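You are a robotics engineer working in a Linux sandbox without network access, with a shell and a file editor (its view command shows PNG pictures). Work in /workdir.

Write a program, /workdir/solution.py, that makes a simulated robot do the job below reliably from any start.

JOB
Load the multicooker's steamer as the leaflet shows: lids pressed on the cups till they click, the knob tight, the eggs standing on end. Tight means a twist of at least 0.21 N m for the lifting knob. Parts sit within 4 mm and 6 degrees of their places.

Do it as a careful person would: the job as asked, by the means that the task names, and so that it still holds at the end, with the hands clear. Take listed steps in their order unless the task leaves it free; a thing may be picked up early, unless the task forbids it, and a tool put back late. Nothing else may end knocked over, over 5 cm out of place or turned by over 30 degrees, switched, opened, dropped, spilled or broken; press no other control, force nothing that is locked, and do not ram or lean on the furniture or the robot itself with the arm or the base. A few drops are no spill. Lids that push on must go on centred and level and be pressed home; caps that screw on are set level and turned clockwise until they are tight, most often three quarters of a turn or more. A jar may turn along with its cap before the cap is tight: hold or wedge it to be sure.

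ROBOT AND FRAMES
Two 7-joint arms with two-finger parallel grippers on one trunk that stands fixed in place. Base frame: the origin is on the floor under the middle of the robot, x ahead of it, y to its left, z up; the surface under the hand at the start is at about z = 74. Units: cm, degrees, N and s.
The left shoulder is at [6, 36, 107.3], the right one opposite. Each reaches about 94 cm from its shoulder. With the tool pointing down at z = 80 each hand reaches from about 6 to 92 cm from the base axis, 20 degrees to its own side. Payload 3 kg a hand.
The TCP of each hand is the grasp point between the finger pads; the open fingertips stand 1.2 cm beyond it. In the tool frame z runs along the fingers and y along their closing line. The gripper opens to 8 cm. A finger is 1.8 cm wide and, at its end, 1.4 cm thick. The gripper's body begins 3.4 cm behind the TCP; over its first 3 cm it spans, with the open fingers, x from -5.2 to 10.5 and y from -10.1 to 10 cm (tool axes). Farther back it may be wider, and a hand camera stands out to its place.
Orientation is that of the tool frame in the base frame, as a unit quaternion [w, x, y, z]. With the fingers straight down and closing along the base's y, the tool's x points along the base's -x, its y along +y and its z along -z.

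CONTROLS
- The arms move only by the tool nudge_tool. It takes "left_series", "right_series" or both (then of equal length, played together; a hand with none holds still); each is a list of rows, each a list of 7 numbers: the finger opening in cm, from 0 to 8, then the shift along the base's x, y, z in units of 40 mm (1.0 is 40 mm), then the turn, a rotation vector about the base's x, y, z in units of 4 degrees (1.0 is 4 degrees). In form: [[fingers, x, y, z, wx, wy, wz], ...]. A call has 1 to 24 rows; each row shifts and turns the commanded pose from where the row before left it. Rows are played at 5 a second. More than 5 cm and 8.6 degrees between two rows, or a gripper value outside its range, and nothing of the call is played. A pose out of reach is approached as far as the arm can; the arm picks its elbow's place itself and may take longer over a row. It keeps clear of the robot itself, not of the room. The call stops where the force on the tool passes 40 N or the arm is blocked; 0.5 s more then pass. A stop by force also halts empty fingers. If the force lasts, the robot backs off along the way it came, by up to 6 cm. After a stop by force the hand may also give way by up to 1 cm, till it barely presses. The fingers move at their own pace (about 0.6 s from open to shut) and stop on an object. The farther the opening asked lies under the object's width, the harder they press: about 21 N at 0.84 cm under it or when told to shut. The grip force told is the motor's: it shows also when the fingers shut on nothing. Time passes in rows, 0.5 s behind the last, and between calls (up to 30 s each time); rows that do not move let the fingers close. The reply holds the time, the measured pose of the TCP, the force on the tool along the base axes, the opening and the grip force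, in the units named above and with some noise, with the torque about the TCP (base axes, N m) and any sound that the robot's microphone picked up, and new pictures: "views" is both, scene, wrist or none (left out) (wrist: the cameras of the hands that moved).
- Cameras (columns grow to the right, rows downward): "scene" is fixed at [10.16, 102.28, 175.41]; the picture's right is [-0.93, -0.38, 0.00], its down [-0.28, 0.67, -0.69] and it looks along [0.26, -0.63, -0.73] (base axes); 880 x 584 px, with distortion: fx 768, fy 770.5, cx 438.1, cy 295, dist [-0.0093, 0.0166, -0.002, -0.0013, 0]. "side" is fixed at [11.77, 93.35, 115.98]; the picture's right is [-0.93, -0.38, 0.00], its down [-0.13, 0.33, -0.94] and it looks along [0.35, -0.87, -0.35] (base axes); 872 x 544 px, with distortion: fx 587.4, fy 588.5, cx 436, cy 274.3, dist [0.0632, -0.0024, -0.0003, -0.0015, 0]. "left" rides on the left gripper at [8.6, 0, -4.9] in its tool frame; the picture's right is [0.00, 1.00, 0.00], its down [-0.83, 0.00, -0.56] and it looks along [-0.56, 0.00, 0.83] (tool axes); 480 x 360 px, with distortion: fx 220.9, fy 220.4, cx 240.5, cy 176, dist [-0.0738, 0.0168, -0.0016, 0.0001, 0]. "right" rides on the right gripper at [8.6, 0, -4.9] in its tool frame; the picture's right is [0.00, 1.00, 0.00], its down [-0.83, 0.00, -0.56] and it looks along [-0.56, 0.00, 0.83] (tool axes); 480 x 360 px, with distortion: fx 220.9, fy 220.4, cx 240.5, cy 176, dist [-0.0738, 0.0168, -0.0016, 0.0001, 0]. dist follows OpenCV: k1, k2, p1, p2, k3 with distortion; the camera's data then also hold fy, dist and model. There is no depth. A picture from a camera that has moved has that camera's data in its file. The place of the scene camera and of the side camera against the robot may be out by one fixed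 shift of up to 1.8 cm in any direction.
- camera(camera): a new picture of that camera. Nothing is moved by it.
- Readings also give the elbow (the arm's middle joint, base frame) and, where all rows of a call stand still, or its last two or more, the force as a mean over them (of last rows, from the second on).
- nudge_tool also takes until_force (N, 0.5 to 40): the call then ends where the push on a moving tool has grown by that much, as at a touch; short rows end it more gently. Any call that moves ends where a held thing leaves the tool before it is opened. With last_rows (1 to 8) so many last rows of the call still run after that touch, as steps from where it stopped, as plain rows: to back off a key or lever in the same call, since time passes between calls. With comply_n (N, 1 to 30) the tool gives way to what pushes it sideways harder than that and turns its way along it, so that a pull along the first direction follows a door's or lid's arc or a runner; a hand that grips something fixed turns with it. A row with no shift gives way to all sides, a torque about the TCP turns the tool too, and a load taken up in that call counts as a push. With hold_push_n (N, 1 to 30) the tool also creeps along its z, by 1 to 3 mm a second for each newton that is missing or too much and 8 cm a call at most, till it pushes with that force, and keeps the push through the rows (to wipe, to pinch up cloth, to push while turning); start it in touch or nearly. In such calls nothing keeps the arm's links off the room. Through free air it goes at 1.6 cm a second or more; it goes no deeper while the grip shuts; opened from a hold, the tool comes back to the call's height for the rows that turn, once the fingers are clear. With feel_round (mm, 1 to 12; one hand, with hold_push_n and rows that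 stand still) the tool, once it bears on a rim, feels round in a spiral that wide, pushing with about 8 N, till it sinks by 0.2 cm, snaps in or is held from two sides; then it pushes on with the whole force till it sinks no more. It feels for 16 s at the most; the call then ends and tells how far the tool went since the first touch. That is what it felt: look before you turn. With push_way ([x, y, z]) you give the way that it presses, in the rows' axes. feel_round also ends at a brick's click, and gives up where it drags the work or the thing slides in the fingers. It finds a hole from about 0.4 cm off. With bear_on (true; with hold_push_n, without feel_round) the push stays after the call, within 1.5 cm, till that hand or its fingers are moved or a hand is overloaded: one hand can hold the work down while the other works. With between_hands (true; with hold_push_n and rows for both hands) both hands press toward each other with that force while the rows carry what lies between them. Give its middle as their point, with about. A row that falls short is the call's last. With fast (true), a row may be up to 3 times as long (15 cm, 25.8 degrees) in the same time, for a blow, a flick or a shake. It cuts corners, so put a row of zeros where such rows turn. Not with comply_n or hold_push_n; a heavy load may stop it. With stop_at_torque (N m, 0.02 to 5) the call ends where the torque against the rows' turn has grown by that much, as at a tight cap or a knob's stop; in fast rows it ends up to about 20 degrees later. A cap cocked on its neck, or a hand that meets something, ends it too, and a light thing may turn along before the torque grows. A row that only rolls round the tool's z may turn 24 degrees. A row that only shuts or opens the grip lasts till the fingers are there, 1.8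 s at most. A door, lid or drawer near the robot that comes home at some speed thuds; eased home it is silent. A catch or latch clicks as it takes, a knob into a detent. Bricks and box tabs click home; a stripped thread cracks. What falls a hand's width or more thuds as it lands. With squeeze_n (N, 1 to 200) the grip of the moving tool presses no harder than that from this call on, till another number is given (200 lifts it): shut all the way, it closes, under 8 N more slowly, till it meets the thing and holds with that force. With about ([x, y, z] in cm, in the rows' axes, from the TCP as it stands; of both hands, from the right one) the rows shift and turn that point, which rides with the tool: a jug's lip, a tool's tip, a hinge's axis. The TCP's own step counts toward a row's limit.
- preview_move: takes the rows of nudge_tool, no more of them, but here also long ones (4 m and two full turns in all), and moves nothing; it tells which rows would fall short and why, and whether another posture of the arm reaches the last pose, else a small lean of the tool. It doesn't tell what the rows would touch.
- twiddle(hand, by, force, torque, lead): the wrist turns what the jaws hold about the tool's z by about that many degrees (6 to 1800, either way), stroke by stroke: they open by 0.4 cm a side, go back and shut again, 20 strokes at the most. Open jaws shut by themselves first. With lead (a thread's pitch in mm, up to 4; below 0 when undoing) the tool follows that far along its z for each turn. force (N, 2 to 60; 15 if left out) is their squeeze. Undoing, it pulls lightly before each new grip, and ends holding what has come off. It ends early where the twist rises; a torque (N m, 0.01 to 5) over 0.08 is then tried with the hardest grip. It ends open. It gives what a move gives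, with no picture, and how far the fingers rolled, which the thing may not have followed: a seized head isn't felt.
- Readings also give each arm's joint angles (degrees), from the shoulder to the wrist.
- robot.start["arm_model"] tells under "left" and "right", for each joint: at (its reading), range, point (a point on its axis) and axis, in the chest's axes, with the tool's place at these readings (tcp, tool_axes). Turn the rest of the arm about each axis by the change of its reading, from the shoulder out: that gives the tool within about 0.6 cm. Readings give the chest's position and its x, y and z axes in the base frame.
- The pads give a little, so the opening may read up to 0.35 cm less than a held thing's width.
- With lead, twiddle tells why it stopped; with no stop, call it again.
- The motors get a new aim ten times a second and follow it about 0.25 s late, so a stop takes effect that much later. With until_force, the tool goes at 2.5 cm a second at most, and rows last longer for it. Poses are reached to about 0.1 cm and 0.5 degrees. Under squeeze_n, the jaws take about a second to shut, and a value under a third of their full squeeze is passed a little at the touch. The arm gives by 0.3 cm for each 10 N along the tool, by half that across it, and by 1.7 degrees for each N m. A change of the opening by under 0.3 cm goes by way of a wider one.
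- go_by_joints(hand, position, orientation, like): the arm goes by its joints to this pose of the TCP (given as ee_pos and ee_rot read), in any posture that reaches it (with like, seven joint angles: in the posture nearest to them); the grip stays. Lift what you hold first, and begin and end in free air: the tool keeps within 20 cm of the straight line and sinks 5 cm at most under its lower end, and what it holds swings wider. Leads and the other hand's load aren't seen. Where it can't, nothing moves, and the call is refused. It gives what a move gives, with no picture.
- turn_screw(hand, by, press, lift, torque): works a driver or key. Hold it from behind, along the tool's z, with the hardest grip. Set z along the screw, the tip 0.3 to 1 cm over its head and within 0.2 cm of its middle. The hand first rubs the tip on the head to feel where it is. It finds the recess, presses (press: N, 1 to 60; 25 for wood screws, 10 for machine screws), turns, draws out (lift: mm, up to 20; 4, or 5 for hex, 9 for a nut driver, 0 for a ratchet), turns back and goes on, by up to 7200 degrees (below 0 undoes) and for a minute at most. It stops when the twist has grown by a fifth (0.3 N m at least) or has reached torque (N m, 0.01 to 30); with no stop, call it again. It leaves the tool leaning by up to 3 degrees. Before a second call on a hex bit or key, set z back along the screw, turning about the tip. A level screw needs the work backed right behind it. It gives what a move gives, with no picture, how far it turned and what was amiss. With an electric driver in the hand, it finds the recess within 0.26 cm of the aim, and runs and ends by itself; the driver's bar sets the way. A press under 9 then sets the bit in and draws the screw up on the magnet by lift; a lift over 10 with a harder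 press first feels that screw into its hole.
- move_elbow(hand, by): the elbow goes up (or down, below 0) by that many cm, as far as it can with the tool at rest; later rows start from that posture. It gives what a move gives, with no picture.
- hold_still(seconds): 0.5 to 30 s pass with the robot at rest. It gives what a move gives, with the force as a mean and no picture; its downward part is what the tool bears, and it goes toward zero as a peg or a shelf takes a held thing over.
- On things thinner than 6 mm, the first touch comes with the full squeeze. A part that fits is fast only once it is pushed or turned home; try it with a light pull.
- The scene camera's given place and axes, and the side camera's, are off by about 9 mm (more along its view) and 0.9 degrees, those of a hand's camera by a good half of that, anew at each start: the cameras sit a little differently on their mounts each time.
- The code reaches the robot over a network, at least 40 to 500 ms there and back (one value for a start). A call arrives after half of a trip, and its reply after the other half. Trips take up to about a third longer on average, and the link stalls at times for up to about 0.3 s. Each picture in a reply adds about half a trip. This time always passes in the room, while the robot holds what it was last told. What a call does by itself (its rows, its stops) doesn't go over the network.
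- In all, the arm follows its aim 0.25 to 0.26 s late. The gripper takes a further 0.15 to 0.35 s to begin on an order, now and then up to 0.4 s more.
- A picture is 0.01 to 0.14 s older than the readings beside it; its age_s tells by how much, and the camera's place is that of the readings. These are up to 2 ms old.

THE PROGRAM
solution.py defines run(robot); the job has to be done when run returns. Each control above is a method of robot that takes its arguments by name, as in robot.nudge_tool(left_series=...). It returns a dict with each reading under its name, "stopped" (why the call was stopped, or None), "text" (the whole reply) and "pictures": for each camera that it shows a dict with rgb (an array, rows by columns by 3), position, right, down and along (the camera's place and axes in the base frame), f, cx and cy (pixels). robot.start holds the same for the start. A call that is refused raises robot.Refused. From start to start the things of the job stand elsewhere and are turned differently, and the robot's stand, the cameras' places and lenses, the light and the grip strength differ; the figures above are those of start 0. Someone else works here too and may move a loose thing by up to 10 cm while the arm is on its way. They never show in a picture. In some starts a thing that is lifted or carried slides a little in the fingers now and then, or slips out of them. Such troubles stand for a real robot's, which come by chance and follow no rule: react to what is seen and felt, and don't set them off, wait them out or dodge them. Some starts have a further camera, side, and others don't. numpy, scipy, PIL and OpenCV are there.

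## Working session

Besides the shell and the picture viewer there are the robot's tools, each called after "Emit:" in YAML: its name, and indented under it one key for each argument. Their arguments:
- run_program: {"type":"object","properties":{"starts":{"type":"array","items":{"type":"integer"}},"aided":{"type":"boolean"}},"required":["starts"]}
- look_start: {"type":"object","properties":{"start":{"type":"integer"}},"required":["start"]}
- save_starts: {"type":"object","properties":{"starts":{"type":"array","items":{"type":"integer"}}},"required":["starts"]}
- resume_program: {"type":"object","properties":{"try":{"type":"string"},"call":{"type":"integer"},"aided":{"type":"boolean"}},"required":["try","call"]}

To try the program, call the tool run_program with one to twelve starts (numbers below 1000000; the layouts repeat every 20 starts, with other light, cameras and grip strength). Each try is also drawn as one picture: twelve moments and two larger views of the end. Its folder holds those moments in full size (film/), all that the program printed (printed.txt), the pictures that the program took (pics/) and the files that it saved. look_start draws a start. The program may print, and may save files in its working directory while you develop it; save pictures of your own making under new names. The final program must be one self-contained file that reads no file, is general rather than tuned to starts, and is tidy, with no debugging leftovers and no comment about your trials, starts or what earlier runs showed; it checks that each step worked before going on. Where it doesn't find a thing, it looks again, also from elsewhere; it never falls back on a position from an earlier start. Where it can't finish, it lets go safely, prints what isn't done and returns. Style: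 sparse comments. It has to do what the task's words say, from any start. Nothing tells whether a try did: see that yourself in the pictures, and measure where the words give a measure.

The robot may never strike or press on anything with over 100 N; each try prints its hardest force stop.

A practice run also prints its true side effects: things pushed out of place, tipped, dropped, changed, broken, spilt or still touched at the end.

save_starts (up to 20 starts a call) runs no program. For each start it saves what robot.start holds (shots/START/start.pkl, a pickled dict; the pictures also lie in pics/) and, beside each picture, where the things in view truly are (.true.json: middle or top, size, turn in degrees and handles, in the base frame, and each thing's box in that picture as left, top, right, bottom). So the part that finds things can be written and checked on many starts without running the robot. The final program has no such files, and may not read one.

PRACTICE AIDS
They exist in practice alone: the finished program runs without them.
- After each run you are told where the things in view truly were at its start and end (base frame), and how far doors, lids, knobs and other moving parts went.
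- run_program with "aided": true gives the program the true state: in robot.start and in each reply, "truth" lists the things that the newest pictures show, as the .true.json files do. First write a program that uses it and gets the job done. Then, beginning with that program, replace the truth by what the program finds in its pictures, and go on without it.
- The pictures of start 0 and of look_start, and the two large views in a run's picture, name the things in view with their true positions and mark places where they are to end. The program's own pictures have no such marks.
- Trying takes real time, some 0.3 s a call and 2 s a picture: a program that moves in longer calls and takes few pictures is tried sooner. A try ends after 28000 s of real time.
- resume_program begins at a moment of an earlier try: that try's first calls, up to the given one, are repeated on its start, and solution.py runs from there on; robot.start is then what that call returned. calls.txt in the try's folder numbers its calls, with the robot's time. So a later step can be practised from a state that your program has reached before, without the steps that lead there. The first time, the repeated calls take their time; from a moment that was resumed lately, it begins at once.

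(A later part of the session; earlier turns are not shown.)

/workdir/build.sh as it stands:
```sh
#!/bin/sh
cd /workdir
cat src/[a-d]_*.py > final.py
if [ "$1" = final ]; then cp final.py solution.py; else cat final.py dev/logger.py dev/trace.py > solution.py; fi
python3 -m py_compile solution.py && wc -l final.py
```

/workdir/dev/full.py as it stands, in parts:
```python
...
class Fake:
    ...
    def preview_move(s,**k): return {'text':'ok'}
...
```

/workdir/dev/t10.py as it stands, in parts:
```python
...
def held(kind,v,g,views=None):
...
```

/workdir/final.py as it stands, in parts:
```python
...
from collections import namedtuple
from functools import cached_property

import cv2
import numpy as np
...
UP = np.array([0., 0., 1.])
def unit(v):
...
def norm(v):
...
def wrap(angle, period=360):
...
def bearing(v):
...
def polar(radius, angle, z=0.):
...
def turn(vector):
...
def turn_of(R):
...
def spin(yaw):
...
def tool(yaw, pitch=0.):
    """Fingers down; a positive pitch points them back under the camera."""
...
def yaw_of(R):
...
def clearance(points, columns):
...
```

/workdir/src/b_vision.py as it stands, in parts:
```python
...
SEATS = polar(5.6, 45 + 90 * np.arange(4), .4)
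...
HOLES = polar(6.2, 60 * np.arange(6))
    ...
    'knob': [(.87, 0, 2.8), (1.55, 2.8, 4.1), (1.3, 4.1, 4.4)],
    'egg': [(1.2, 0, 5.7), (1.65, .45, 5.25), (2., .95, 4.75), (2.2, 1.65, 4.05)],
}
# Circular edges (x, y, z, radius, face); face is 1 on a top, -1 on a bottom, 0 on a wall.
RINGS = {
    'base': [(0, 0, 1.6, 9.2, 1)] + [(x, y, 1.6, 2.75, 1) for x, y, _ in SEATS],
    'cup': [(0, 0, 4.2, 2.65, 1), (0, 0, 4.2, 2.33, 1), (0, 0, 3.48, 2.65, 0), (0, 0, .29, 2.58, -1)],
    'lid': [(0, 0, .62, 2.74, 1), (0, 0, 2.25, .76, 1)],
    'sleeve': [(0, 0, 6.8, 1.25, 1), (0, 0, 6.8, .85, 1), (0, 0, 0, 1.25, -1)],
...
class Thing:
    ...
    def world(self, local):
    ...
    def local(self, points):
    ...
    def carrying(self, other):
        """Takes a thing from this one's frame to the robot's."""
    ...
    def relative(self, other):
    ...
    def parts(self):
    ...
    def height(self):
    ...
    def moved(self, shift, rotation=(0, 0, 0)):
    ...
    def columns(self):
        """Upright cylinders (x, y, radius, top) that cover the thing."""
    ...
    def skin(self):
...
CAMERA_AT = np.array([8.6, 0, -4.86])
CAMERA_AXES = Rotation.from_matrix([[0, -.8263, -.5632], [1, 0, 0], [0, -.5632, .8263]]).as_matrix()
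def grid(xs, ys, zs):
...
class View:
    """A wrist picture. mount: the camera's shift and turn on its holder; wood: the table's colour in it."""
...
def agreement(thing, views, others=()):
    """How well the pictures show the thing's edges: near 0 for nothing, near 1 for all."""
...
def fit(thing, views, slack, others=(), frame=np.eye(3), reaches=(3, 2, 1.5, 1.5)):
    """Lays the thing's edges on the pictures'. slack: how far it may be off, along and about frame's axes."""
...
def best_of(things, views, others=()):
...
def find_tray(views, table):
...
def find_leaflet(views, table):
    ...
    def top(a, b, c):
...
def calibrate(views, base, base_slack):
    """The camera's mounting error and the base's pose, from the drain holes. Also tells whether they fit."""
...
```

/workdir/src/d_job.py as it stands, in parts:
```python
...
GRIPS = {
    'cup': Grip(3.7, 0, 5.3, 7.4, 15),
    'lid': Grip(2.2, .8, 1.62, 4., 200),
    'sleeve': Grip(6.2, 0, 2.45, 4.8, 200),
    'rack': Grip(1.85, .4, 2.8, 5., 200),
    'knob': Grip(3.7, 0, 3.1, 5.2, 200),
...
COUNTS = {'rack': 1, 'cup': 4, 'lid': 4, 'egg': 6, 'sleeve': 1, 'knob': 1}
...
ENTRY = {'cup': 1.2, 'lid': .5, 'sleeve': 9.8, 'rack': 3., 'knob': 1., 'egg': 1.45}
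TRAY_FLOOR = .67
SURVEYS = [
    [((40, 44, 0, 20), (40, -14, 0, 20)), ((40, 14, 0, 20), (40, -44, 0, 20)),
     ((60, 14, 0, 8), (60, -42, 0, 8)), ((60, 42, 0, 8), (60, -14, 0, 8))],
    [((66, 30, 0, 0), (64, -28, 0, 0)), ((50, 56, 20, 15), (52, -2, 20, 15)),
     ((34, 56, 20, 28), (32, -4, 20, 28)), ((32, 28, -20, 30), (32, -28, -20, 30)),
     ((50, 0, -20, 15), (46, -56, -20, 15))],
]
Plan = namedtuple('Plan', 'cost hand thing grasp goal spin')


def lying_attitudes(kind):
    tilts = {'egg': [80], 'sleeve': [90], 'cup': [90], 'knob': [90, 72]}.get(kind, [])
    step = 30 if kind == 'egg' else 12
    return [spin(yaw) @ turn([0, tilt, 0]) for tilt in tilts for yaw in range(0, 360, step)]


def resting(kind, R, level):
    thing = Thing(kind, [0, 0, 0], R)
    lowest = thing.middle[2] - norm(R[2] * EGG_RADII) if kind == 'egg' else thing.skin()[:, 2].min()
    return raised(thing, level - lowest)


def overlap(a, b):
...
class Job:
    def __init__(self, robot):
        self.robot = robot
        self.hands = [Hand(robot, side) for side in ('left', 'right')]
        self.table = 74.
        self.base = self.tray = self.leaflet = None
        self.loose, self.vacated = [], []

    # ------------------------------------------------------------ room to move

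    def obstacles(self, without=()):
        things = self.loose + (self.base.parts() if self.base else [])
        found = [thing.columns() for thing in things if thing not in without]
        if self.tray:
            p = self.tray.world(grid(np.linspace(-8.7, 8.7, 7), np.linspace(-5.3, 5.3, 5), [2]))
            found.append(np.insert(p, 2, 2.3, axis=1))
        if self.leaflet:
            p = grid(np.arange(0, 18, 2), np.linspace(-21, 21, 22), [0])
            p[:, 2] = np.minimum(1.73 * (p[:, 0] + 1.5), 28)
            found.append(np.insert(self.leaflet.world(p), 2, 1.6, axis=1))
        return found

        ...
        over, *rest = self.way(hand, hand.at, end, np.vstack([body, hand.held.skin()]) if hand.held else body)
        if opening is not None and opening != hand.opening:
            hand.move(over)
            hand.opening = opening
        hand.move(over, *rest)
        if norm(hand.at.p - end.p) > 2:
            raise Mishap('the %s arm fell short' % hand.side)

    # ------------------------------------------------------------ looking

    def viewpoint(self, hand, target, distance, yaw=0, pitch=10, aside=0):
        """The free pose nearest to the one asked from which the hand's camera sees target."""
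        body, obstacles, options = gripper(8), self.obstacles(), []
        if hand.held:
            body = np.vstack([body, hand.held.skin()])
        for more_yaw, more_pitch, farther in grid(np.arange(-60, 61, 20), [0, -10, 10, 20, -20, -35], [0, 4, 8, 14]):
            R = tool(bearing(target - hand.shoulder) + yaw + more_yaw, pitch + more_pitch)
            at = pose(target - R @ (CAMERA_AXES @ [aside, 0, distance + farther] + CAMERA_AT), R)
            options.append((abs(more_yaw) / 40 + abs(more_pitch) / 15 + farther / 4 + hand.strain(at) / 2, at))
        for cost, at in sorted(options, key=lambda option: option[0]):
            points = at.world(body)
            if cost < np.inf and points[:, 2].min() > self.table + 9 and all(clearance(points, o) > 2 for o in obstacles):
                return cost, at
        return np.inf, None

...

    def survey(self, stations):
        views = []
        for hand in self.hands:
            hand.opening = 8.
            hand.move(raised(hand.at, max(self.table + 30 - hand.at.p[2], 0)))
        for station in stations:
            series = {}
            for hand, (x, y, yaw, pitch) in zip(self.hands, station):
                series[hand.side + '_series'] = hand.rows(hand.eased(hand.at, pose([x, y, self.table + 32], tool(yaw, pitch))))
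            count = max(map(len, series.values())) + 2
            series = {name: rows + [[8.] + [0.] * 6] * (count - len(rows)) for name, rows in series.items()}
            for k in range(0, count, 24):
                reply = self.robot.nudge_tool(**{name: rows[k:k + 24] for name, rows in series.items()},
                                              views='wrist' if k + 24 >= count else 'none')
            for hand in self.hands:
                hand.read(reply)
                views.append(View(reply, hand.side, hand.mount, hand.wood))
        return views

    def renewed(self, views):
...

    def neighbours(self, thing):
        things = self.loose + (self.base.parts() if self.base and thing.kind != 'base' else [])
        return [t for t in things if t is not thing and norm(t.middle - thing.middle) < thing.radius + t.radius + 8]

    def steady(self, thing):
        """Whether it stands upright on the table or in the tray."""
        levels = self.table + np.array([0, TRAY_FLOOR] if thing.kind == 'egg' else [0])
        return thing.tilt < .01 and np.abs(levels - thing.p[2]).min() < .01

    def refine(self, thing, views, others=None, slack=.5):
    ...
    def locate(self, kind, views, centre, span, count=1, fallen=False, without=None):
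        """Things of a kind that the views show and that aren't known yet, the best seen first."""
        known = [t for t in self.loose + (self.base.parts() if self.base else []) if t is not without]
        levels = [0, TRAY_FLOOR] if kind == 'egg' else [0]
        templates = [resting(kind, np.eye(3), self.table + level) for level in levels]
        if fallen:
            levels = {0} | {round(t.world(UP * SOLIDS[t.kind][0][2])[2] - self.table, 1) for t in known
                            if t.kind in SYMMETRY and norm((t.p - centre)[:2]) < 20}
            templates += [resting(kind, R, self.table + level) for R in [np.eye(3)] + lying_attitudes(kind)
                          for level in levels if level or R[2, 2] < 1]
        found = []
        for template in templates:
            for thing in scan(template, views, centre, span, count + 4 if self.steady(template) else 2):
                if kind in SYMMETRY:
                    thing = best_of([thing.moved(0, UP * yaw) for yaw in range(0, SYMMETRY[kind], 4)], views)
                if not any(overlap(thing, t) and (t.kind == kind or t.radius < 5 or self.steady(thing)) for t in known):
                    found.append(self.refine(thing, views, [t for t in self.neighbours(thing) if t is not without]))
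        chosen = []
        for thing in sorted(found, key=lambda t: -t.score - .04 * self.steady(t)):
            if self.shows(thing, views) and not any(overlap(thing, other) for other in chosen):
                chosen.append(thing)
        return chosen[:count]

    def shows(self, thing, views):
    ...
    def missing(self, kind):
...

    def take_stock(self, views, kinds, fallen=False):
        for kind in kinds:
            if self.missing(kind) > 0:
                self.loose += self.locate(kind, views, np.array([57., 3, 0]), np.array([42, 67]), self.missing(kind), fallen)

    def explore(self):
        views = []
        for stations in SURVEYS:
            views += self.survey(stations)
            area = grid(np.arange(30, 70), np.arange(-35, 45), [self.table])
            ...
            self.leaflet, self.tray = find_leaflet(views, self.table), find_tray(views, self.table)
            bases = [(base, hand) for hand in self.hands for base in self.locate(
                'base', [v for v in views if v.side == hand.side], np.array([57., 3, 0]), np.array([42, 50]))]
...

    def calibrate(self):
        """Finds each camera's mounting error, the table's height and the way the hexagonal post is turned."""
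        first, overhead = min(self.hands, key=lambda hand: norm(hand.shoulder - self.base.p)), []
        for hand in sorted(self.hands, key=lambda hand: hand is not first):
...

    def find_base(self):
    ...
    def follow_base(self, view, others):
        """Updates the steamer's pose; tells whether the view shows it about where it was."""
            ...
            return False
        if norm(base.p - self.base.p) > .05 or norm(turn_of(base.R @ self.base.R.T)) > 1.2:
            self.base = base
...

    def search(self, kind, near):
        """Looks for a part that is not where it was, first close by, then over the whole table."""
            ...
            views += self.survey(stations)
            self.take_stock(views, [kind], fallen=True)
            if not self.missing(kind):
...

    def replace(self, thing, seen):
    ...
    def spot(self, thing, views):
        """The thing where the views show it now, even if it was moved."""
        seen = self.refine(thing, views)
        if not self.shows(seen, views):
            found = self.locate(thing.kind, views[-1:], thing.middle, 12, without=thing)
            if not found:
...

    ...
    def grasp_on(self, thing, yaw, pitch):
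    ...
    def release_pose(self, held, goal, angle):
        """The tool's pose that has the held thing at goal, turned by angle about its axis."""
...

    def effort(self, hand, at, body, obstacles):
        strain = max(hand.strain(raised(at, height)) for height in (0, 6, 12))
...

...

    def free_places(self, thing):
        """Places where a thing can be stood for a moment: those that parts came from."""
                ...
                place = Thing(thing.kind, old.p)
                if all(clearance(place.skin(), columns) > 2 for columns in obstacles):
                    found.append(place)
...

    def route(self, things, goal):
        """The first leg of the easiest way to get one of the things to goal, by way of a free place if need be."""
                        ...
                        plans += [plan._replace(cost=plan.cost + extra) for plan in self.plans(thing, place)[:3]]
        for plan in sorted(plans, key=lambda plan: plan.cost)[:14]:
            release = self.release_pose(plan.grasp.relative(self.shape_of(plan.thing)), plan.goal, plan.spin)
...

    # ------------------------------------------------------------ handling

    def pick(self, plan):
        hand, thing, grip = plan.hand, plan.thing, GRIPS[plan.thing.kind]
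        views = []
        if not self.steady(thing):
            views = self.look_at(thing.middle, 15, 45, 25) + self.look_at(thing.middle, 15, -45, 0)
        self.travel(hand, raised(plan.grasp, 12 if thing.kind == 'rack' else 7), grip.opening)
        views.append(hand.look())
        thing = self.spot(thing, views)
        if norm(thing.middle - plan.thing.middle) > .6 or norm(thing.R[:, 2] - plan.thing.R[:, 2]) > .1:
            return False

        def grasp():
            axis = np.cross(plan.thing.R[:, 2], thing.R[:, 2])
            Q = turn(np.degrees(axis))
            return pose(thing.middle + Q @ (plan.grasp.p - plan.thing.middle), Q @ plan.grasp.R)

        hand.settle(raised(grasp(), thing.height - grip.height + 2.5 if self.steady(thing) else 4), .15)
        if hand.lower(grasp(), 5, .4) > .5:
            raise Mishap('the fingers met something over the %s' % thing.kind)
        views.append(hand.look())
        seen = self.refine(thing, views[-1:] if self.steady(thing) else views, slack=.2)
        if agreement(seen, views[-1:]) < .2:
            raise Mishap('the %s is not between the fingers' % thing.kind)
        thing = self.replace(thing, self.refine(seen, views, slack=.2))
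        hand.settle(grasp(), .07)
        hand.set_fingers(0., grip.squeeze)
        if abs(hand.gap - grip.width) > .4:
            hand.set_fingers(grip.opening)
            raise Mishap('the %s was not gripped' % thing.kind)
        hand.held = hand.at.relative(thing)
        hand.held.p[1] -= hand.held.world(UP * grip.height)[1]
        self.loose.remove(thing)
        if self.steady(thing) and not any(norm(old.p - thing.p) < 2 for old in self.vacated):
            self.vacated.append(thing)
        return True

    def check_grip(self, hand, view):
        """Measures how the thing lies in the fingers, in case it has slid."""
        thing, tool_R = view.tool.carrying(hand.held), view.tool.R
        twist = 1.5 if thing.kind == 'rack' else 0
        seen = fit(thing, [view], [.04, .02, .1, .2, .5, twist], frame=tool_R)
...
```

```bash
cd /workdir && python3 - <<'EOF'
s=open('src/b_vision.py').read()
s=s.replace("""    'lid': [(0, 0, .62, 2.74, 1), (0, 0, 2.25, .76, 1)],""","""    'lid': [(0, 0, .78, 2.75, 1), (0, 0, .5, 2.75, -1), (0, 0, 2.3, .76, 1)],""")
s=s.replace("""(0, 0, 4.2, 2.65, 1), (0, 0, 4.2, 2.33, 1), (0, 0, 3.48, 2.65, 0), (0, 0, .29, 2.58, -1)""","""(0, 0, 4.18, 2.65, 1), (0, 0, 4.16, 2.34, 1), (0, 0, 3.44, 2.64, 0), (0, 0, .29, 2.62, -1)""")
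s=s.replace("""    'egg': [(1.2, 0, 5.7), (1.65, .45, 5.25), (2., .95, 4.75), (2.2, 1.65, 4.05)],
""","""    'egg': [(1.2, 0, 5.7), (1.65, .45, 5.25), (2., .95, 4.75), (2.2, 1.65, 4.05)],
    'cell': [(3.4, 0, 2.1)],
""")
open('src/b_vision.py','w').write(s)
EOF
cat > src/c_motion.py <<'EOF'

# ---------------------------------------------------------------- moving

class Mishap(Exception):
    """A step went wrong and may be tried again."""


def pose(p, R):
    return Thing('tool', p, R)


def raised(at, height):
    return Thing(at.kind, at.p + UP * height, at.R, at.load)


def angle_between(a, b):
    return norm(turn_of(a.R @ b.R.T))


def block(xs, ys, behind):
    points = grid(*[np.linspace(a, b, 2 + int(b - a)) for a, b in (xs, ys, behind)])
    shell = ((points == points.min(0)) | (points == points.max(0)))[:, :2].any(1) | (points[:, 2] == behind[0])
    return np.unique(points[shell], axis=0) * [1, 1, -1]


HOUSING = np.vstack([block((-2.9, 2.9), (-10.1, 10.1), (3.4, 3.4)), block((-2.9, 2.9), (-10.1, 10.1), (7, 7))[::3],
                     block((-5.3, -2.7), (-1.6, 1.6), (4.5, 7)), block((7.3, 10.7), (-1.7, 1.7), (4.9, 7.5)),
                     *[polar(5.5, np.arange(0, 360, 20), -behind) for behind in (11, 16, 22)]])


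def gripper(opening, held=None):
    """Points on the surface of the hand and of what it holds, in the tool frame."""
    fingers = [grid(np.array([-1, 0, 1]) * np.interp(h, [.5, 2.3], [.9, 1.1]),
                    np.outer([-1, 1], opening / 2 + np.array([0, .5, 1]) * np.interp(h, [.5, 2.3], [1.4, 2.6])), [-h])
               for h in np.linspace(-1.25, 3, 8)]
    return np.vstack(fingers + [HOUSING] + ([held.skin()] if held else []))


def columns_near(points, columns):
    nearest = np.clip(columns[:, :2], points[:, :2].min(0), points[:, :2].max(0))
    return columns[np.abs(columns[:, :2] - nearest).max(1) < columns[:, 2] + 3]


def offsets_to(points, columns):
    """Each point's distance from each column's wall, and its height over the column's top."""
    aside = np.hypot(points[:, :1] - columns[:, 0], points[:, 1:2] - columns[:, 1]) - columns[:, 2]
    return aside, points[:, 2:] - columns[:, 3]


def clearances(points, columns):
    """The points' distance, up to 3, from each obstacle. columns: x, y, radius, top and the obstacle's number."""
    gaps, near = np.full(int(columns[-1, 4]) + 1, 3.), columns_near(points, columns)
    aside, above = offsets_to(points[points[:, 2] < near[:, 3].max(initial=0) + 3], near)
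    np.minimum.at(gaps, near[:, 4].astype(int), np.hypot(np.maximum(aside, 0), np.maximum(above, 0)).min(0, initial=3))
    return gaps


class Hand:
    def __init__(self, robot, side):
        self.robot, self.side, self.sign = robot, side, 1 if side == 'left' else -1
        self.shoulder = np.array([6., 36. * self.sign, 107.3])
        self.opening, self.sounds = 8., ''
        self.held = self.dropped = None
        self.mount, self.wood = np.zeros(6), np.zeros(3, np.float32)
        self.read(robot.start)

    def read(self, reply):
        w, x, y, z = reply[self.side + '_ee_rot']
        self.at = pose(reply[self.side + '_ee_pos'], Rotation.from_quat([x, y, z, w]).as_matrix())
        self.gap, self.reply = reply[self.side + '_finger_gap'], reply
        self.sounds += str(reply.get('heard') or '')

    def call(self, control, **arguments):
        """Returns why the call was stopped, if it was."""
        try:
            self.read(getattr(self.robot, control)(**arguments))
        except self.robot.Refused as refusal:
            raise Mishap('a move was refused (%s)' % refusal)
        stop = self.reply['stopped'] or ''
        if self.held and ('left the tool' in stop or self.gap < GRIPS[self.held.kind].width * .6):
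            self.dropped, self.held = self.load(), None
            raise Mishap('the %s slipped out of the fingers' % self.dropped.kind)
        return stop

    def load(self):
        return self.at.carrying(self.held)

    def heading(self, at):
        """The tool's yaw, counted so that the wrist's stop is never crossed."""
        middle = bearing(at.p - self.shoulder) - 45 * self.sign
        return middle + wrap(yaw_of(at.R) - middle)

    def strain(self, at):
        """How awkward a pose is for the arm; infinite out of reach."""
        wrist = at.local(self.shoulder) + [0, 0, 20.7]
        span = np.hypot(wrist[2], norm(wrist[:2]) - 8.8)
        twist = (self.heading(at) - bearing(at.p - self.shoulder)) * self.sign
        if not (19.5 < span < 71 and -140 < twist < 100):
            return np.inf
        across = max(-self.sign * at.p[1], 0)
        return (max(span - 66, 27 - span, 0) / 3) ** 2 + ((twist + 10) / 90) ** 2 + (across / 20) ** 2

    def between(self, a, b, fractions):
        """Poses on the way from a to b; the way bends round the shoulder."""
        first, last = self.heading(a), self.heading(b)
        lean = spin(-first) @ a.R
        change = turn_of(spin(-last) @ b.R @ lean.T)
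        nearest = min(norm((a.p - self.shoulder)[:2]), norm((b.p - self.shoulder)[:2]), 34)
        poses = []
        for t in fractions:
            p = a.p + t * (b.p - a.p)
            out = (p - self.shoulder) * [1, 1, 0]
            poses.append(pose(p + unit(out) * max(nearest - norm(out), 0),
                              spin(first + t * (last - first)) @ turn(t * change) @ lean))
        return poses

    def eased(self, a, b):
        t = np.linspace(0, 1, 21)
        rows = np.array(self.rows(self.between(a, b, t), a))
        time = np.cumsum(np.maximum(np.linalg.norm(rows[:, 1:4], axis=1), np.linalg.norm(rows[:, 4:], axis=1) / 1.85))
        s = np.linspace(0, 1, 3 + int(1.5 * time[-1]))[1:]
        return self.between(a, b, np.interp(s * s * (3 - 2 * s) * time[-1], time, t)) if time[-1] > .005 else []

    def rows(self, poses, start=None):
        return [[float(x) for x in (self.opening, *(b.p - a.p) / 4, *turn_of(b.R @ a.R.T) / 4)]
                for a, b in zip([start or self.at] + poses, poses)]

    def follow(self, poses, **options):
        """Plays the poses, one a row; tells whether it got through without a stop."""
        rows = self.rows(poses)
        return not any(self.call('nudge_tool', **{self.side + '_series': rows[k:k + 24]}, **options)
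                       for k in range(0, len(rows), 24))

    def rest(self, rows, **options):
        self.follow([self.at] * rows, **options)

    def look(self):
        self.rest(1, views='wrist')
        return View(self.reply, self.side, self.mount, self.wood)

    def move(self, *stops):
        poses = [p for a, b in zip((self.at,) + stops, stops) for p in self.eased(a, b)]
        if poses and not self.follow(poses + [stops[-1]]):
            raise Mishap('the %s arm was stopped on its way' % self.side)

    def settle(self, target, within):
        for _ in range(4):
            if norm((target.p - self.at.p) * [1, 1, .5]) < within and angle_between(target, self.at) < 8 * within:
                break
            self.move(target)

    def reaches(self, *stops):
        fractions = np.linspace(0, 1, 1 + 24 // len(stops))[1:]
        poses = [p for a, b in zip((self.at,) + stops, stops) for p in self.between(a, b, fractions)]
        try:
            return 'fall short' not in self.robot.preview_move(**{self.side + '_series': self.rows(poses)})['text']
        except self.robot.Refused:
            return True

    def creep(self, target, force, step):
        """Goes straight to target until the push grows by force; tells whether it got there."""
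        count = 1 + int(norm(target.p - self.at.p) / step + angle_between(target, self.at) / 4)
        return self.follow(self.between(self.at, target, np.arange(1, count + 1) / count), until_force=force)

    def lower(self, target, force, step, enough=.15):
        """Creeps down to target, past mere grazes; tells how far over it the tool ends."""
        for attempt in range(5):
            before = self.at.p[2]
            arrived = self.creep(target, force, step)
            if arrived or self.at.p[2] - target.p[2] < enough or (attempt and before - self.at.p[2] < .15):
                break
            step = min(step, .15)
        return self.at.p[2] - target.p[2]

    def nestle(self, floor):
        """Pushes down lightly and gives way sideways, till the held part has centred itself."""
        for attempt in range(4):
            before = self.at.p[2]
            self.rest(8, hold_push_n=4, comply_n=1, push_way=[0, 0, -1])
            if before - self.at.p[2] < .1 or self.at.p[2] < floor:
                break

    def feel_round(self):
        self.rest(3, hold_push_n=8, feel_round=3, push_way=[0, 0, -1])

    def set_fingers(self, opening, squeeze=200):
        self.opening = opening
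        self.rest(2, squeeze_n=squeeze)

    def twiddle(self, angle, calls, **options):
        """Turns a screw cap till something stops it, and unwinds the open hand afterwards."""
        start = self.at
        any(self.call('twiddle', hand=self.side, by=angle, force=15, lead=float(np.sign(angle)), **options)
            for _ in range(calls))
        self.opening = max(self.gap, 4.8)
        self.rest(1)
        q = self.reply[self.side + '_joint angles']
        rough = self.sign * (q[6] - q[0] - q[2])
        back = self.heading(start) - rough - wrap(yaw_of(self.at.R) - rough)
        self.follow([pose(self.at.p, spin(a) @ self.at.R) for a in np.linspace(0, back, 2 + int(abs(back) / 8))])
EOF
python3 - <<'EOF'
s=open('/workdir/src/d_job.py').read()
def sub(start,end,new):
    global s
    a=s.index(start); b=s.index(end,a) if end else len(s)
    s=s[:a]+new+s[b:]
s=s.replace("Plan = namedtuple('Plan', 'cost hand thing grasp goal spin')","Plan = namedtuple('Plan', 'cost hand thing grasp goal release')")
sub("def lying_attitudes","def resting",'''def lying_attitudes(kind):
    tilts = {'egg': [80], 'sleeve': [90], 'cup': [90], 'knob': [90, 72]}.get(kind, [])
    yaws = {'egg': range(0, 360, 30), 'sleeve': range(0, 180, 12)}.get(kind, range(0, 360, 12))
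    return [spin(yaw) @ turn([0, tilt, 0]) for tilt in tilts for yaw in yaws]


''')
sub("    def obstacles(self","    # ------------------------------------------------------------ looking",'''    def things(self):
        return self.loose + (self.base.parts() if self.base else [])

    def obstacles(self, without=()):
        found = [thing.columns() for thing in self.things() if thing not in without] + [[[0, 0, 1, 0]]]
        if self.tray:
            p = self.tray.world(grid(np.linspace(-8.7, 8.7, 7), np.linspace(-5.3, 5.3, 5), [2]))
            found.append(np.insert(p, 2, 2.3, axis=1))
        if self.leaflet:
            p = grid(np.arange(0, 18, 2), np.linspace(-21, 21, 22), [0])
            p[:, 2] = np.minimum(1.73 * (p[:, 0] + 1.5), 28)
            found.append(np.insert(self.leaflet.world(p), 2, 1.6, axis=1))
        return np.vstack([np.insert(np.array(columns, float), 4, k, axis=1) for k, columns in enumerate(found)])

    def crowding(self, at, body, obstacles):
        points = at.world(body)
        gaps = clearances(points, obstacles)
        if gaps.min() < .1 or points[:, 2].min() < self.table + .2:
            return np.inf
        return float((.3 * np.maximum(2.5 - gaps, 0) ** 2 / (gaps + .1)).sum())

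    def way(self, hand, end, opening):
        """Up, across at a height that clears everything, and down."""
        start, body, obstacles = hand.at, gripper(max(hand.gap, opening), hand.held), self.obstacles()
        distance, level = norm((end.p - start.p)[:2]), 0
        count = 3 + int(distance / 1.5 + abs(hand.heading(end) - hand.heading(start)) / 8)
        for at in hand.between(start, end, np.linspace(0, 1, count)):
            points = at.world(body)
            aside, above = offsets_to(points, columns_near(points, obstacles))
            room = above[aside < 2].min(initial=points[:, 2].min() - self.table - 5 * (distance > 6))
            level = max(level, at.p[2] + 2.5 - room)
        return raised(start, max(level - start.p[2], 0)), raised(end, max(level - end.p[2], 0)), end

    def park(self, hand):
        bay = pose(hand.shoulder + [26, 22 * hand.sign, -3], tool(40 * hand.sign))
        if norm(hand.at.p - bay.p) > 5:
            hand.move(*self.way(hand, bay, hand.opening))

    def other(self, hand):
        return self.hands[hand is self.hands[0]]

    def travel(self, hand, end, opening=0.):
        self.park(self.other(hand))
        over, *rest = self.way(hand, end, opening)
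        if opening != hand.opening and not hand.held:
            hand.move(over)
            hand.opening = opening
        hand.move(over, *rest)
        if norm(hand.at.p - end.p) > 2:
            raise Mishap('the %s arm fell short' % hand.side)

''')
sub("    def viewpoint(self","    def survey(self",'''    def viewpoint(self, hand, target, distance, yaw, pitch, aside):
        """The free pose nearest to the one asked from which the hand's camera sees target."""
        body, obstacles, options = gripper(8), self.obstacles(), []
        for more_yaw, more_pitch, farther in grid(np.arange(-60, 61, 20), [0, -10, 10, 20, -20, -35, 35], [0, 3, 7, 14]):
            R = tool(bearing(target - hand.shoulder) + yaw + more_yaw, pitch + more_pitch)
            at = pose(target - R @ (CAMERA_AXES @ [aside, 0, distance + farther] + CAMERA_AT), R)
            if -36 < pitch + more_pitch < 46:
                options.append((abs(more_yaw) / 40 + abs(more_pitch) / 15 + farther / 4 + hand.strain(at) / 2, at))
        for cost, at in sorted(options, key=lambda option: option[0]):
            points = at.world(body)
            if cost < np.inf and points[:, 2].min() > self.table + 9 and clearances(points, obstacles).min() > 2:
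                return cost, at
        return np.inf, None

    def look_at(self, target, distance, yaw=0, pitch=10, aside=0, hand=None):
        hands = [hand] if hand else [h for h in self.hands if not h.held]
        options = [(*self.viewpoint(h, target, distance, yaw, pitch, aside), h) for h in hands]
        _, at, hand = min(options, key=lambda option: option[0] + norm(option[2].at.p - target) / 20)
        if at is None:
            return []
        self.travel(hand, at, 8.)
        return [hand.look()]

    def look_round(self, thing):
        return [view for yaw in (45, -45) for view in self.look_at(thing.middle, 15, yaw, -20)]

''')
sub("    def neighbours(self","    def steady(self",'''    def neighbours(self, thing):
        """What may hide a part of the thing."""
        near = [t for t in self.things() if t is not thing and norm(t.middle - thing.middle) < thing.radius + t.radius + 8]
        if thing.kind == 'base':
            return [t for t in near if t in self.loose]
        in_tray = thing.kind == 'egg' and thing.tilt < 45 and abs(thing.p[2] - self.table - TRAY_FLOOR) < .3
        return near + [Thing('cell', [*thing.p[:2], self.table])] * int(in_tray)

''')
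s=s.replace("known = [t for t in self.loose + (self.base.parts() if self.base else []) if t is not without]","known = [t for t in self.things() if t is not without]")
sub("    def take_stock(self","    def explore(self",'''    def take_stock(self, views, kinds):
        for fallen in (False, True):
            for kind in kinds:
                if self.missing(kind) > 0:
                    self.loose += self.locate(kind, views, *TABLE, self.missing(kind), fallen)

''')
s=s.replace("TRAY_FLOOR = .67\n","TRAY_FLOOR = .67\nTABLE = np.array([57., 3, 0]), np.array([42, 67])\n")
sub("            bases = [(base, hand)","    def calibrate(self)",'''            bases = [base for hand in self.hands
                     for base in self.locate('base', [v for v in views if v.side == hand.side], *TABLE)]
            if bases:
                break
        else:
            raise Mishap('the steamer base was not found')
        self.base = max(bases, key=lambda base: base.score)
        self.calibrate()
        views = self.renewed(views)
        self.leaflet, self.tray = find_leaflet(views, self.table), find_tray(views, self.table)
        self.take_stock(views, COUNTS)
        if any(self.missing(kind) for kind in COUNTS):
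            self.take_stock(views + self.survey(SURVEYS[1]), COUNTS)

    def review(self):
        """Goes over the table again, as things may have been moved."""
        views = self.survey(SURVEYS[0])
        self.loose = [seen for seen in (self.refine(thing, views) for thing in self.loose) if self.shows(seen, views)]
        self.take_stock(views, COUNTS)

''')
s=s.replace("first, overhead = min(self.hands, key=lambda hand: norm(hand.shoulder - self.base.p)), []","first = min(self.hands, key=lambda hand: norm(hand.shoulder - self.base.p))")
s=s.replace("self.take_stock(views, [kind], fallen=True)","self.take_stock(views, [kind])")
s=s.replace("if norm(base.p - self.base.p) > .05 or norm(turn_of(base.R @ self.base.R.T)) > 1.2:","if norm(base.p - self.base.p) > .05 or angle_between(base, self.base) > 1.2:")
s=s.replace("""        seen = self.refine(thing, views)
        if not self.shows(seen, views):
            found =""","""        seen = self.refine(thing, views)
        if not (self.shows(seen, views) or seen.score > .3 and norm(seen.middle - thing.middle) < .3):
            found =""")
sub("    def effort(self","    def free_places",'''    def easiest(self, hand, poses, opening, obstacles):
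        """The cost of the easiest of the poses, and that pose."""
        body, best = gripper(opening), (np.inf, None)
        strains = [max(hand.strain(at), hand.strain(raised(at, 11))) for at in poses]
        for k in np.argsort(strains):
            if strains[k] < best[0]:
                best = min(best, (strains[k] + self.crowding(poses[k], body, obstacles), poses[k]), key=lambda b: b[0])
        return best

    def best_release(self, hand, held, goal, obstacles):
        angles = np.arange(0, 360, 60) if held.kind == 'rack' else np.arange(0, 360, 10) - yaw_of(held.R.T)
        poses = [self.release_pose(held, goal, angle) for angle in angles]
        return self.easiest(hand, poses, GRIPS[held.kind].width + .8, obstacles)

    def plans(self, thing, goal, without=None):
        """Ways to take a thing to goal, the easiest first."""
        kind, obstacles, found = thing.kind, self.obstacles([thing, without]), []
        if kind == 'knob' and goal.p[2] > self.table + 1:
            pitches = [0]
        elif thing.tilt > 20:
            pitches = [0] + [sign * pitch for pitch in range(10, 56, 5) for sign in (1, -1)]
        else:
            pitches = [0, 8, -8, 15, -15] + ([] if kind == 'rack' else [22, -22, 30, -30])
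        # The rack's hub has twelve flats, and turns in the fingers unless it is held by two of them.
        shape = thing if kind == 'rack' else Thing(kind, thing.p, spin(bearing(thing.R[:, 2])) @ turn([0, thing.tilt, 0]))
        groups = [range(15, 360, 60), range(45, 360, 60)] if kind == 'rack' else [range(0, 360, 10)]
        for pitch in pitches:
            lean = abs(pitch) / 12 + (pitch / 25) ** 2
            if found and found[0].cost < lean - 1:
                break
            for yaws, hand in product(groups, self.hands):
                grasps = [self.grasp_on(shape, yaw, pitch) for yaw in yaws]
                grasps = [at for at in grasps if at.R[2, 2] < -.5 and abs(at.R[2, 1]) < (.13 if thing.tilt > 45 else .45)]
                cost, grasp = self.easiest(hand, grasps, GRIPS[kind].opening, obstacles)
                if grasp:
                    more, release = self.best_release(hand, grasp.relative(shape), goal, obstacles)
                    if release:
                        found.append(Plan(cost + more + lean, hand, thing, grasp, goal, release))
            found.sort(key=lambda plan: plan.cost)
        return found

''')
s=s.replace("if all(clearance(place.skin(), columns) > 2 for columns in obstacles):","if clearances(place.skin(), obstacles).min() > 2:")
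sub("        for plan in sorted(plans, key=lambda plan: plan.cost)[:14]:","    # ------------------------------------------------------------ handling",'''        for plan in sorted(plans, key=lambda plan: plan.cost)[:20]:
            self.park(self.other(plan.hand))
            if plan.hand.reaches(raised(plan.grasp, 8), plan.grasp, raised(plan.grasp, 12), raised(plan.release, 8), plan.release):
                return plan
        raise Mishap('no way was found to move the %s' % goal.kind)

''')
sub("    def pick(self",None,'''    def pick(self, plan):
        """Grips the thing; declines if it is too far from where the plan has it."""
        hand, thing, grip = plan.hand, plan.thing, GRIPS[plan.thing.kind]
        views = [] if self.steady(thing) else self.look_round(thing)
        self.travel(hand, raised(plan.grasp, 12 if thing.kind == 'rack' else 7), grip.opening)
        views.append(hand.look())
        thing = self.spot(thing, views)
        twist = angle_between(thing, plan.thing) if thing.kind == 'rack' else 0
        if norm(thing.middle - plan.thing.middle) > .6 or norm(thing.R[:, 2] - plan.thing.R[:, 2]) > .1 or twist > 5:
            return False

        def grasp():
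            Q = turn(np.degrees(np.cross(plan.thing.R[:, 2], thing.R[:, 2])))
            Q = thing.R @ plan.thing.R.T if thing.kind == 'rack' else Q
            return pose(thing.middle + Q @ (plan.grasp.p - plan.thing.middle), Q @ plan.grasp.R)

        hand.settle(raised(grasp(), thing.height - grip.height + 2.2 if self.steady(thing) else 4), .2)
        if hand.lower(grasp(), 5, .4) > .5:
            raise Mishap('the fingers met something over the %s' % thing.kind)
        views.append(hand.look())
        seen = self.refine(thing, views[-1:] if self.steady(thing) else views, slack=.2)
        if agreement(seen, views[-1:]) < .2:
            raise Mishap('the %s is not between the fingers' % thing.kind)
        thing = self.replace(thing, self.refine(seen, views, slack=.2))
        hand.settle(grasp(), .08 if thing.kind == 'egg' else .15)
        hand.set_fingers(0., grip.squeeze)
        if abs(hand.gap - grip.width) > .4:
            hand.set_fingers(grip.opening)
            raise Mishap('the %s was not gripped' % thing.kind)
        self.loose.remove(thing)
        self.hold(hand, thing)
        if self.steady(thing) and not any(norm(old.p - thing.p) < 2 for old in self.vacated):
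            self.vacated.append(thing)
        return True

    @staticmethod
    def hold(hand, thing):
        hand.held = hand.at.relative(thing)
        hand.held.p[1] -= hand.held.world(UP * GRIPS[thing.kind].height)[1]

    def check_grip(self, hand, view):
        """Measures how the thing lies in the fingers, in case it has slid."""
        thing, axes = view.tool.carrying(hand.held), view.tool.R
        twist = 1.5 if thing.kind == 'rack' else 0
        seen = fit(thing, [view], [.05, .02, .1, .2, .5, twist], frame=axes)
        if seen.score < .5:
            pivot, options = thing.middle - view.tool.p, []
            pitches = [0] if thing.kind == 'egg' else range(-15, 16, 3)
            for across, down, pitch in grid([0, -.2, .2], np.arange(-.2, 1.5, .1), pitches):
                rotation = axes[:, 1] * pitch
                options.append(thing.moved(turn(rotation) @ pivot - pivot + axes[:, 0] * across - UP * down, rotation))
            slid = fit(best_of(options, [view]), [view], [.1, .02, .1, .2, 1.5, twist], frame=axes)
            if slid.score > max(seen.score + .12, .35):
                seen = slid
        hand.held = view.tool.relative(seen)

    def carry(self, hand, goal, entry):
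        """Takes the held thing to just over goal() and returns the tool's pose for setting it down."""
        def aligned(release):
            now = release.carrying(hand.held)
            angle = yaw_of(goal().R.T @ now.R)
            return self.release_pose(hand.held, goal(), angle - wrap(angle, 60) * (now.kind == 'rack'))

        for _ in range(3):
            _, release = self.best_release(hand, hand.held, goal(), self.obstacles())
            if not release:
                break
            self.travel(hand, raised(self.release_pose(hand.held, raised(goal(), entry), 0), 0).moved(0) if False else
                        self.hovering(hand, release, goal(), entry + 3.5))
            view = hand.look()
            self.check_grip(hand, view)
            if hand.held.kind != 'rack' and norm((goal().p - self.base.p)[:2]) < 9:
                if not self.follow_base(view, [hand.load()] + self.loose):
                    self.find_base()
                    continue
            at = aligned(release)
            if angle_between(at, release) < 5 and norm((at.p - release.p)[:2]) < 1:
                hand.settle(self.hovering(hand, at, goal(), entry + .5), .12)
                return at
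        raise Mishap('the %s could not be brought over its place' % hand.held.kind)

    @staticmethod
    def hovering(hand, at, goal, height):
        return raised(at, goal.p[2] + height - at.carrying(hand.held).p[2])

    def seat(self, hand, at):
        """Lets the held thing find its seat; tells whether it rests at the right height."""
        hand.lower(raised(at, -.6), 2.5, .15, 2.6)
        hand.nestle(at.p[2] - .5)
        if hand.at.p[2] > at.p[2] + .5 and hand.held.kind != 'egg':
            hand.feel_round()
        return abs(hand.at.p[2] - at.p[2]) < .5

    def press_lid(self, hand, at):
        hand.sounds = ''
        hand.lower(at, 4, .1, .7)
        for force in (12, 20, 28):
            if 'snap' not in hand.sounds:
                hand.creep(raised(at, -1), force, .1)
        return abs(hand.at.p[2] - at.p[2]) < (.5 if 'snap' in hand.sounds else .12)

    def slide_on(self, hand, at):
        """Lowers the sleeve or the rack over the stud and down the post."""
        over = raised(at, self.table + 10.5 - at.carrying(hand.held).p[2])
        if hand.lower(over, 4, .25) > .4:
            return False
        hand.settle(over, .08)
        end = raised(at, -.5 * (hand.held.kind == 'rack'))
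        hand.lower(end, 5, .25, .7)
        if hand.at.p[2] > over.p[2] - .8:
            hand.feel_round()
        if hand.at.p[2] > at.p[2] + .3:
            hand.lower(pose([*hand.at.p[:2], end.p[2]], hand.at.R), 8, .15, .7)
        return abs(hand.at.p[2] - at.p[2]) < .3

    def screw_on(self, hand, at):
        """Tells whether the knob was screwed on; it is let go unless it never met the thread."""
        if not .2 < hand.lower(at, 3, .1, .9) < .9:
            return False
        hand.held = None
        for _ in range(3):
            hand.twiddle(1080, 4, torque=.26)
            hand.set_fingers(0.)
            if abs(hand.gap - GRIPS['knob'].width) > .4:
                break
            steps = [pose(hand.at.p, spin(-angle) @ hand.at.R) for angle in np.arange(1, 13)]
            hand.follow(steps, stop_at_torque=.26)
            hand.rest(3)
            self.tight = hand.reply[hand.side + '_moment'][2] > .23
            if self.tight:
                break
        return True

    def let_go(self, hand, kind):
        hand.held = None
        hand.set_fingers(GRIPS[kind].width + .8, GRIPS[kind].squeeze)
        hand.move(raised(hand.at, 12 if kind == 'rack' else 8))

    def set_down(self, hand, place):
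        at = self.carry(hand, lambda: place, 1.5)
        if not self.seat(hand, at):
            raise Mishap('the %s could not be set down' % place.kind)
        self.let_go(hand, place.kind)
        self.loose.append(Thing(place.kind, place.p, place.R))

    def examine(self, goal, views):
        """The part at or just over its place, as the views show it."""
        others = [t for t in self.things() if not (t.kind == goal.kind and overlap(t, goal))]
        guess = best_of([raised(goal, height) for height in np.arange(0, 1.3, .2)], views, others)
        if goal.kind == 'egg' and len(views) > 1:
            return fit(guess, views, [.2, .2, .2, 10, 10, 0], others, reaches=(4, 3, 2, 1.5, 1.5))
        return fit(guess, views, [.2, .2, .1, 2, 2, 3 * (goal.kind == 'rack')], others, reaches=(6, 4, 2.5, 1.5, 1.5))

    @staticmethod
    def seated(seen, goal):
        return seen.score > .3 and norm(seen.middle - goal.middle) < .35 and seen.tilt < 4.5

    def confirm(self, hand, place):
        """Looks at a part that was let go. It counts as loaded only if it sits right."""
        views = [hand.look()]
        if not self.follow_base(views[0], [self.base.carrying(place)] + self.loose) and place.kind != 'rack':
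            self.find_base()
        goal = self.base.carrying(place)
        seen = self.examine(goal, views)
        if place.kind == 'egg' or not self.seated(seen, goal):
            views = views[:place.kind != 'egg'] + self.look_round(goal) or views
            seen = self.examine(goal, views)
        if not self.seated(seen, goal):
            if self.shows(seen, views):
                self.loose.append(seen)
            raise Mishap('the %s does not sit right' % place.kind)
        p = np.r_[seen.p[:2], goal.p[2]] if place.kind == 'cup' else goal.p
        R = spin(yaw_of(seen.R)) if place.kind == 'rack' else goal.R
        self.base.load.append(self.base.relative(Thing(place.kind, p, R)))
        return seen

    def deliver(self, hand, place):
        kind = place.kind
        at = self.carry(hand, lambda: self.base.carrying(place), ENTRY[kind])
        insert = {'lid': self.press_lid, 'sleeve': self.slide_on, 'rack': self.slide_on, 'knob': self.screw_on}
        if not insert.get(kind, self.seat)(hand, at):
            hand.move(raised(hand.at, at.p[2] + ENTRY[kind] + 2 - hand.at.p[2]))
            if kind == 'rack':
                self.find_base()
            raise Mishap('the %s did not go into its place' % kind)
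        self.let_go(hand, kind)
        self.confirm(hand, place)

    # ------------------------------------------------------------ the order of things

    def places(self):
        """The parts' places on the base, in the leaflet's order, as far as they are known by now."""
        cups, racks = ([t for t in self.base.load if t.kind == kind] for kind in ('cup', 'rack'))
        places = [Thing('cup', seat) for seat in sorted(SEATS, key=lambda seat: -self.base.world(seat)[0])]
        places += [Thing('lid', cup.p + UP * 3.7) for cup in cups]
        places += [Thing('sleeve', UP * 1.6), Thing('rack', UP * 8.4), Thing('knob', UP * 10.4)]
        for rack in racks:
            holes = rack.world(HOLES - UP * 1.05)
            far = int(np.linalg.norm(self.base.world(holes) - self.hands[1].shoulder, axis=1).argmax())
            places += [Thing('egg', holes[k], rack.R @ spin(60 * k)) for k in (far + np.array([0, 1, -1, 2, -2, 3])) % 6]
        return [place for place in places if not any(t.kind == place.kind and overlap(t, place) for t in self.base.load)]

    def recover(self):
        """Gets empty hands clear after a mishap and looks for what they dropped."""
        for hand in self.hands:
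            if not hand.held and hand.at.p[2] < self.table + 16:
                hand.opening = max(hand.gap, 2.)
                hand.move(raised(hand.at, 7))
            if hand.dropped:
                thing, hand.dropped = hand.dropped, None
                self.search(thing.kind, thing.middle)

    def attempt(self, place):
        hand = next((hand for hand in self.hands if hand.held), None)
        if not hand:
            things = [thing for thing in self.loose if thing.kind == place.kind]
            if not things:
                return self.search(place.kind, self.base.p)
            goal = self.base.carrying(place)
            plan = self.route(things, goal)
            if not self.pick(plan):
                return
            hand = plan.hand
            if plan.goal is not goal:
                return self.set_down(hand, plan.goal)
        self.deliver(hand, place)

    def install(self, place):
        count, failures, shaken = len(self.base.load), 0, False
        for _ in range(14):
            try:
                if shaken:
                    self.recover()
                    if failures % 3 == 0 and not any(hand.held for hand in self.hands):
                        self.review()
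                    shaken = False
                self.attempt(place)
            except Mishap as mishap:
                print('Trying again: %s.' % mishap)
                failures, shaken = failures + 1, True
            if len(self.base.load) > count:
                return
        raise Mishap('the %s could not be put in its place' % place.kind)

    def work(self):
        self.explore()
        while self.places():
            self.install(self.places()[0])

    def finish(self):
        """Puts down whatever is still held, takes the hands away and tells what is not done."""
        for hand in self.hands:
            try:
                if hand.held:
                    self.abandon(hand)
                self.park(hand)
            except Mishap as mishap:
                print('Could not tidy up: %s.' % mishap)
        left = {kind: COUNTS[kind] - sum(t.kind == kind for t in (self.base.load if self.base else [])) for kind in COUNTS}
        undone = ['%d %s(s) not in place' % (count, kind) for kind, count in left.items() if count]
        undone += ['knob not tight'] * (not self.tight)
        print('Not done: %s.' % ', '.join(undone) if undone else 'The steamer is loaded.')

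    def abandon(self, hand):
        for place in self.free_places(hand.load()):
            if self.best_release(hand, hand.held, place, self.obstacles())[1]:
                return self.set_down(hand, place)
        hand.lower(raised(hand.at, self.table - hand.load().p[2] - .5), 3, .3)
        self.let_go(hand, hand.held.kind)


def run(robot):
    job = Job(robot)
    try:
        job.work()
    except Mishap as mishap:
        print('Giving up: %s.' % mishap)
    job.finish()
''')
s=s.replace("""            self.travel(hand, raised(self.release_pose(hand.held, raised(goal(), entry), 0), 0).moved(0) if False else
                        self.hovering(hand, release, goal(), entry + 3.5))
""","""            self.travel(hand, self.hovering(hand, release, goal(), entry + 3.5))
""")
s=s.replace("        self.loose, self.vacated = [], []\n","        self.loose, self.vacated, self.tight = [], [], False\n")
open('/workdir/src/d_job.py','w').write(s)
s=open('/workdir/src/a_head.py').read()
s=s.replace("from functools import cached_property\n","from functools import cached_property\nfrom itertools import product\n")
open('/workdir/src/a_head.py','w').write(s)
EOF
./build.sh; python3 -m pyflakes final.py 2>&1 | head
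```

```text
1368 final.py
python3.13: No module named pyflakes
```

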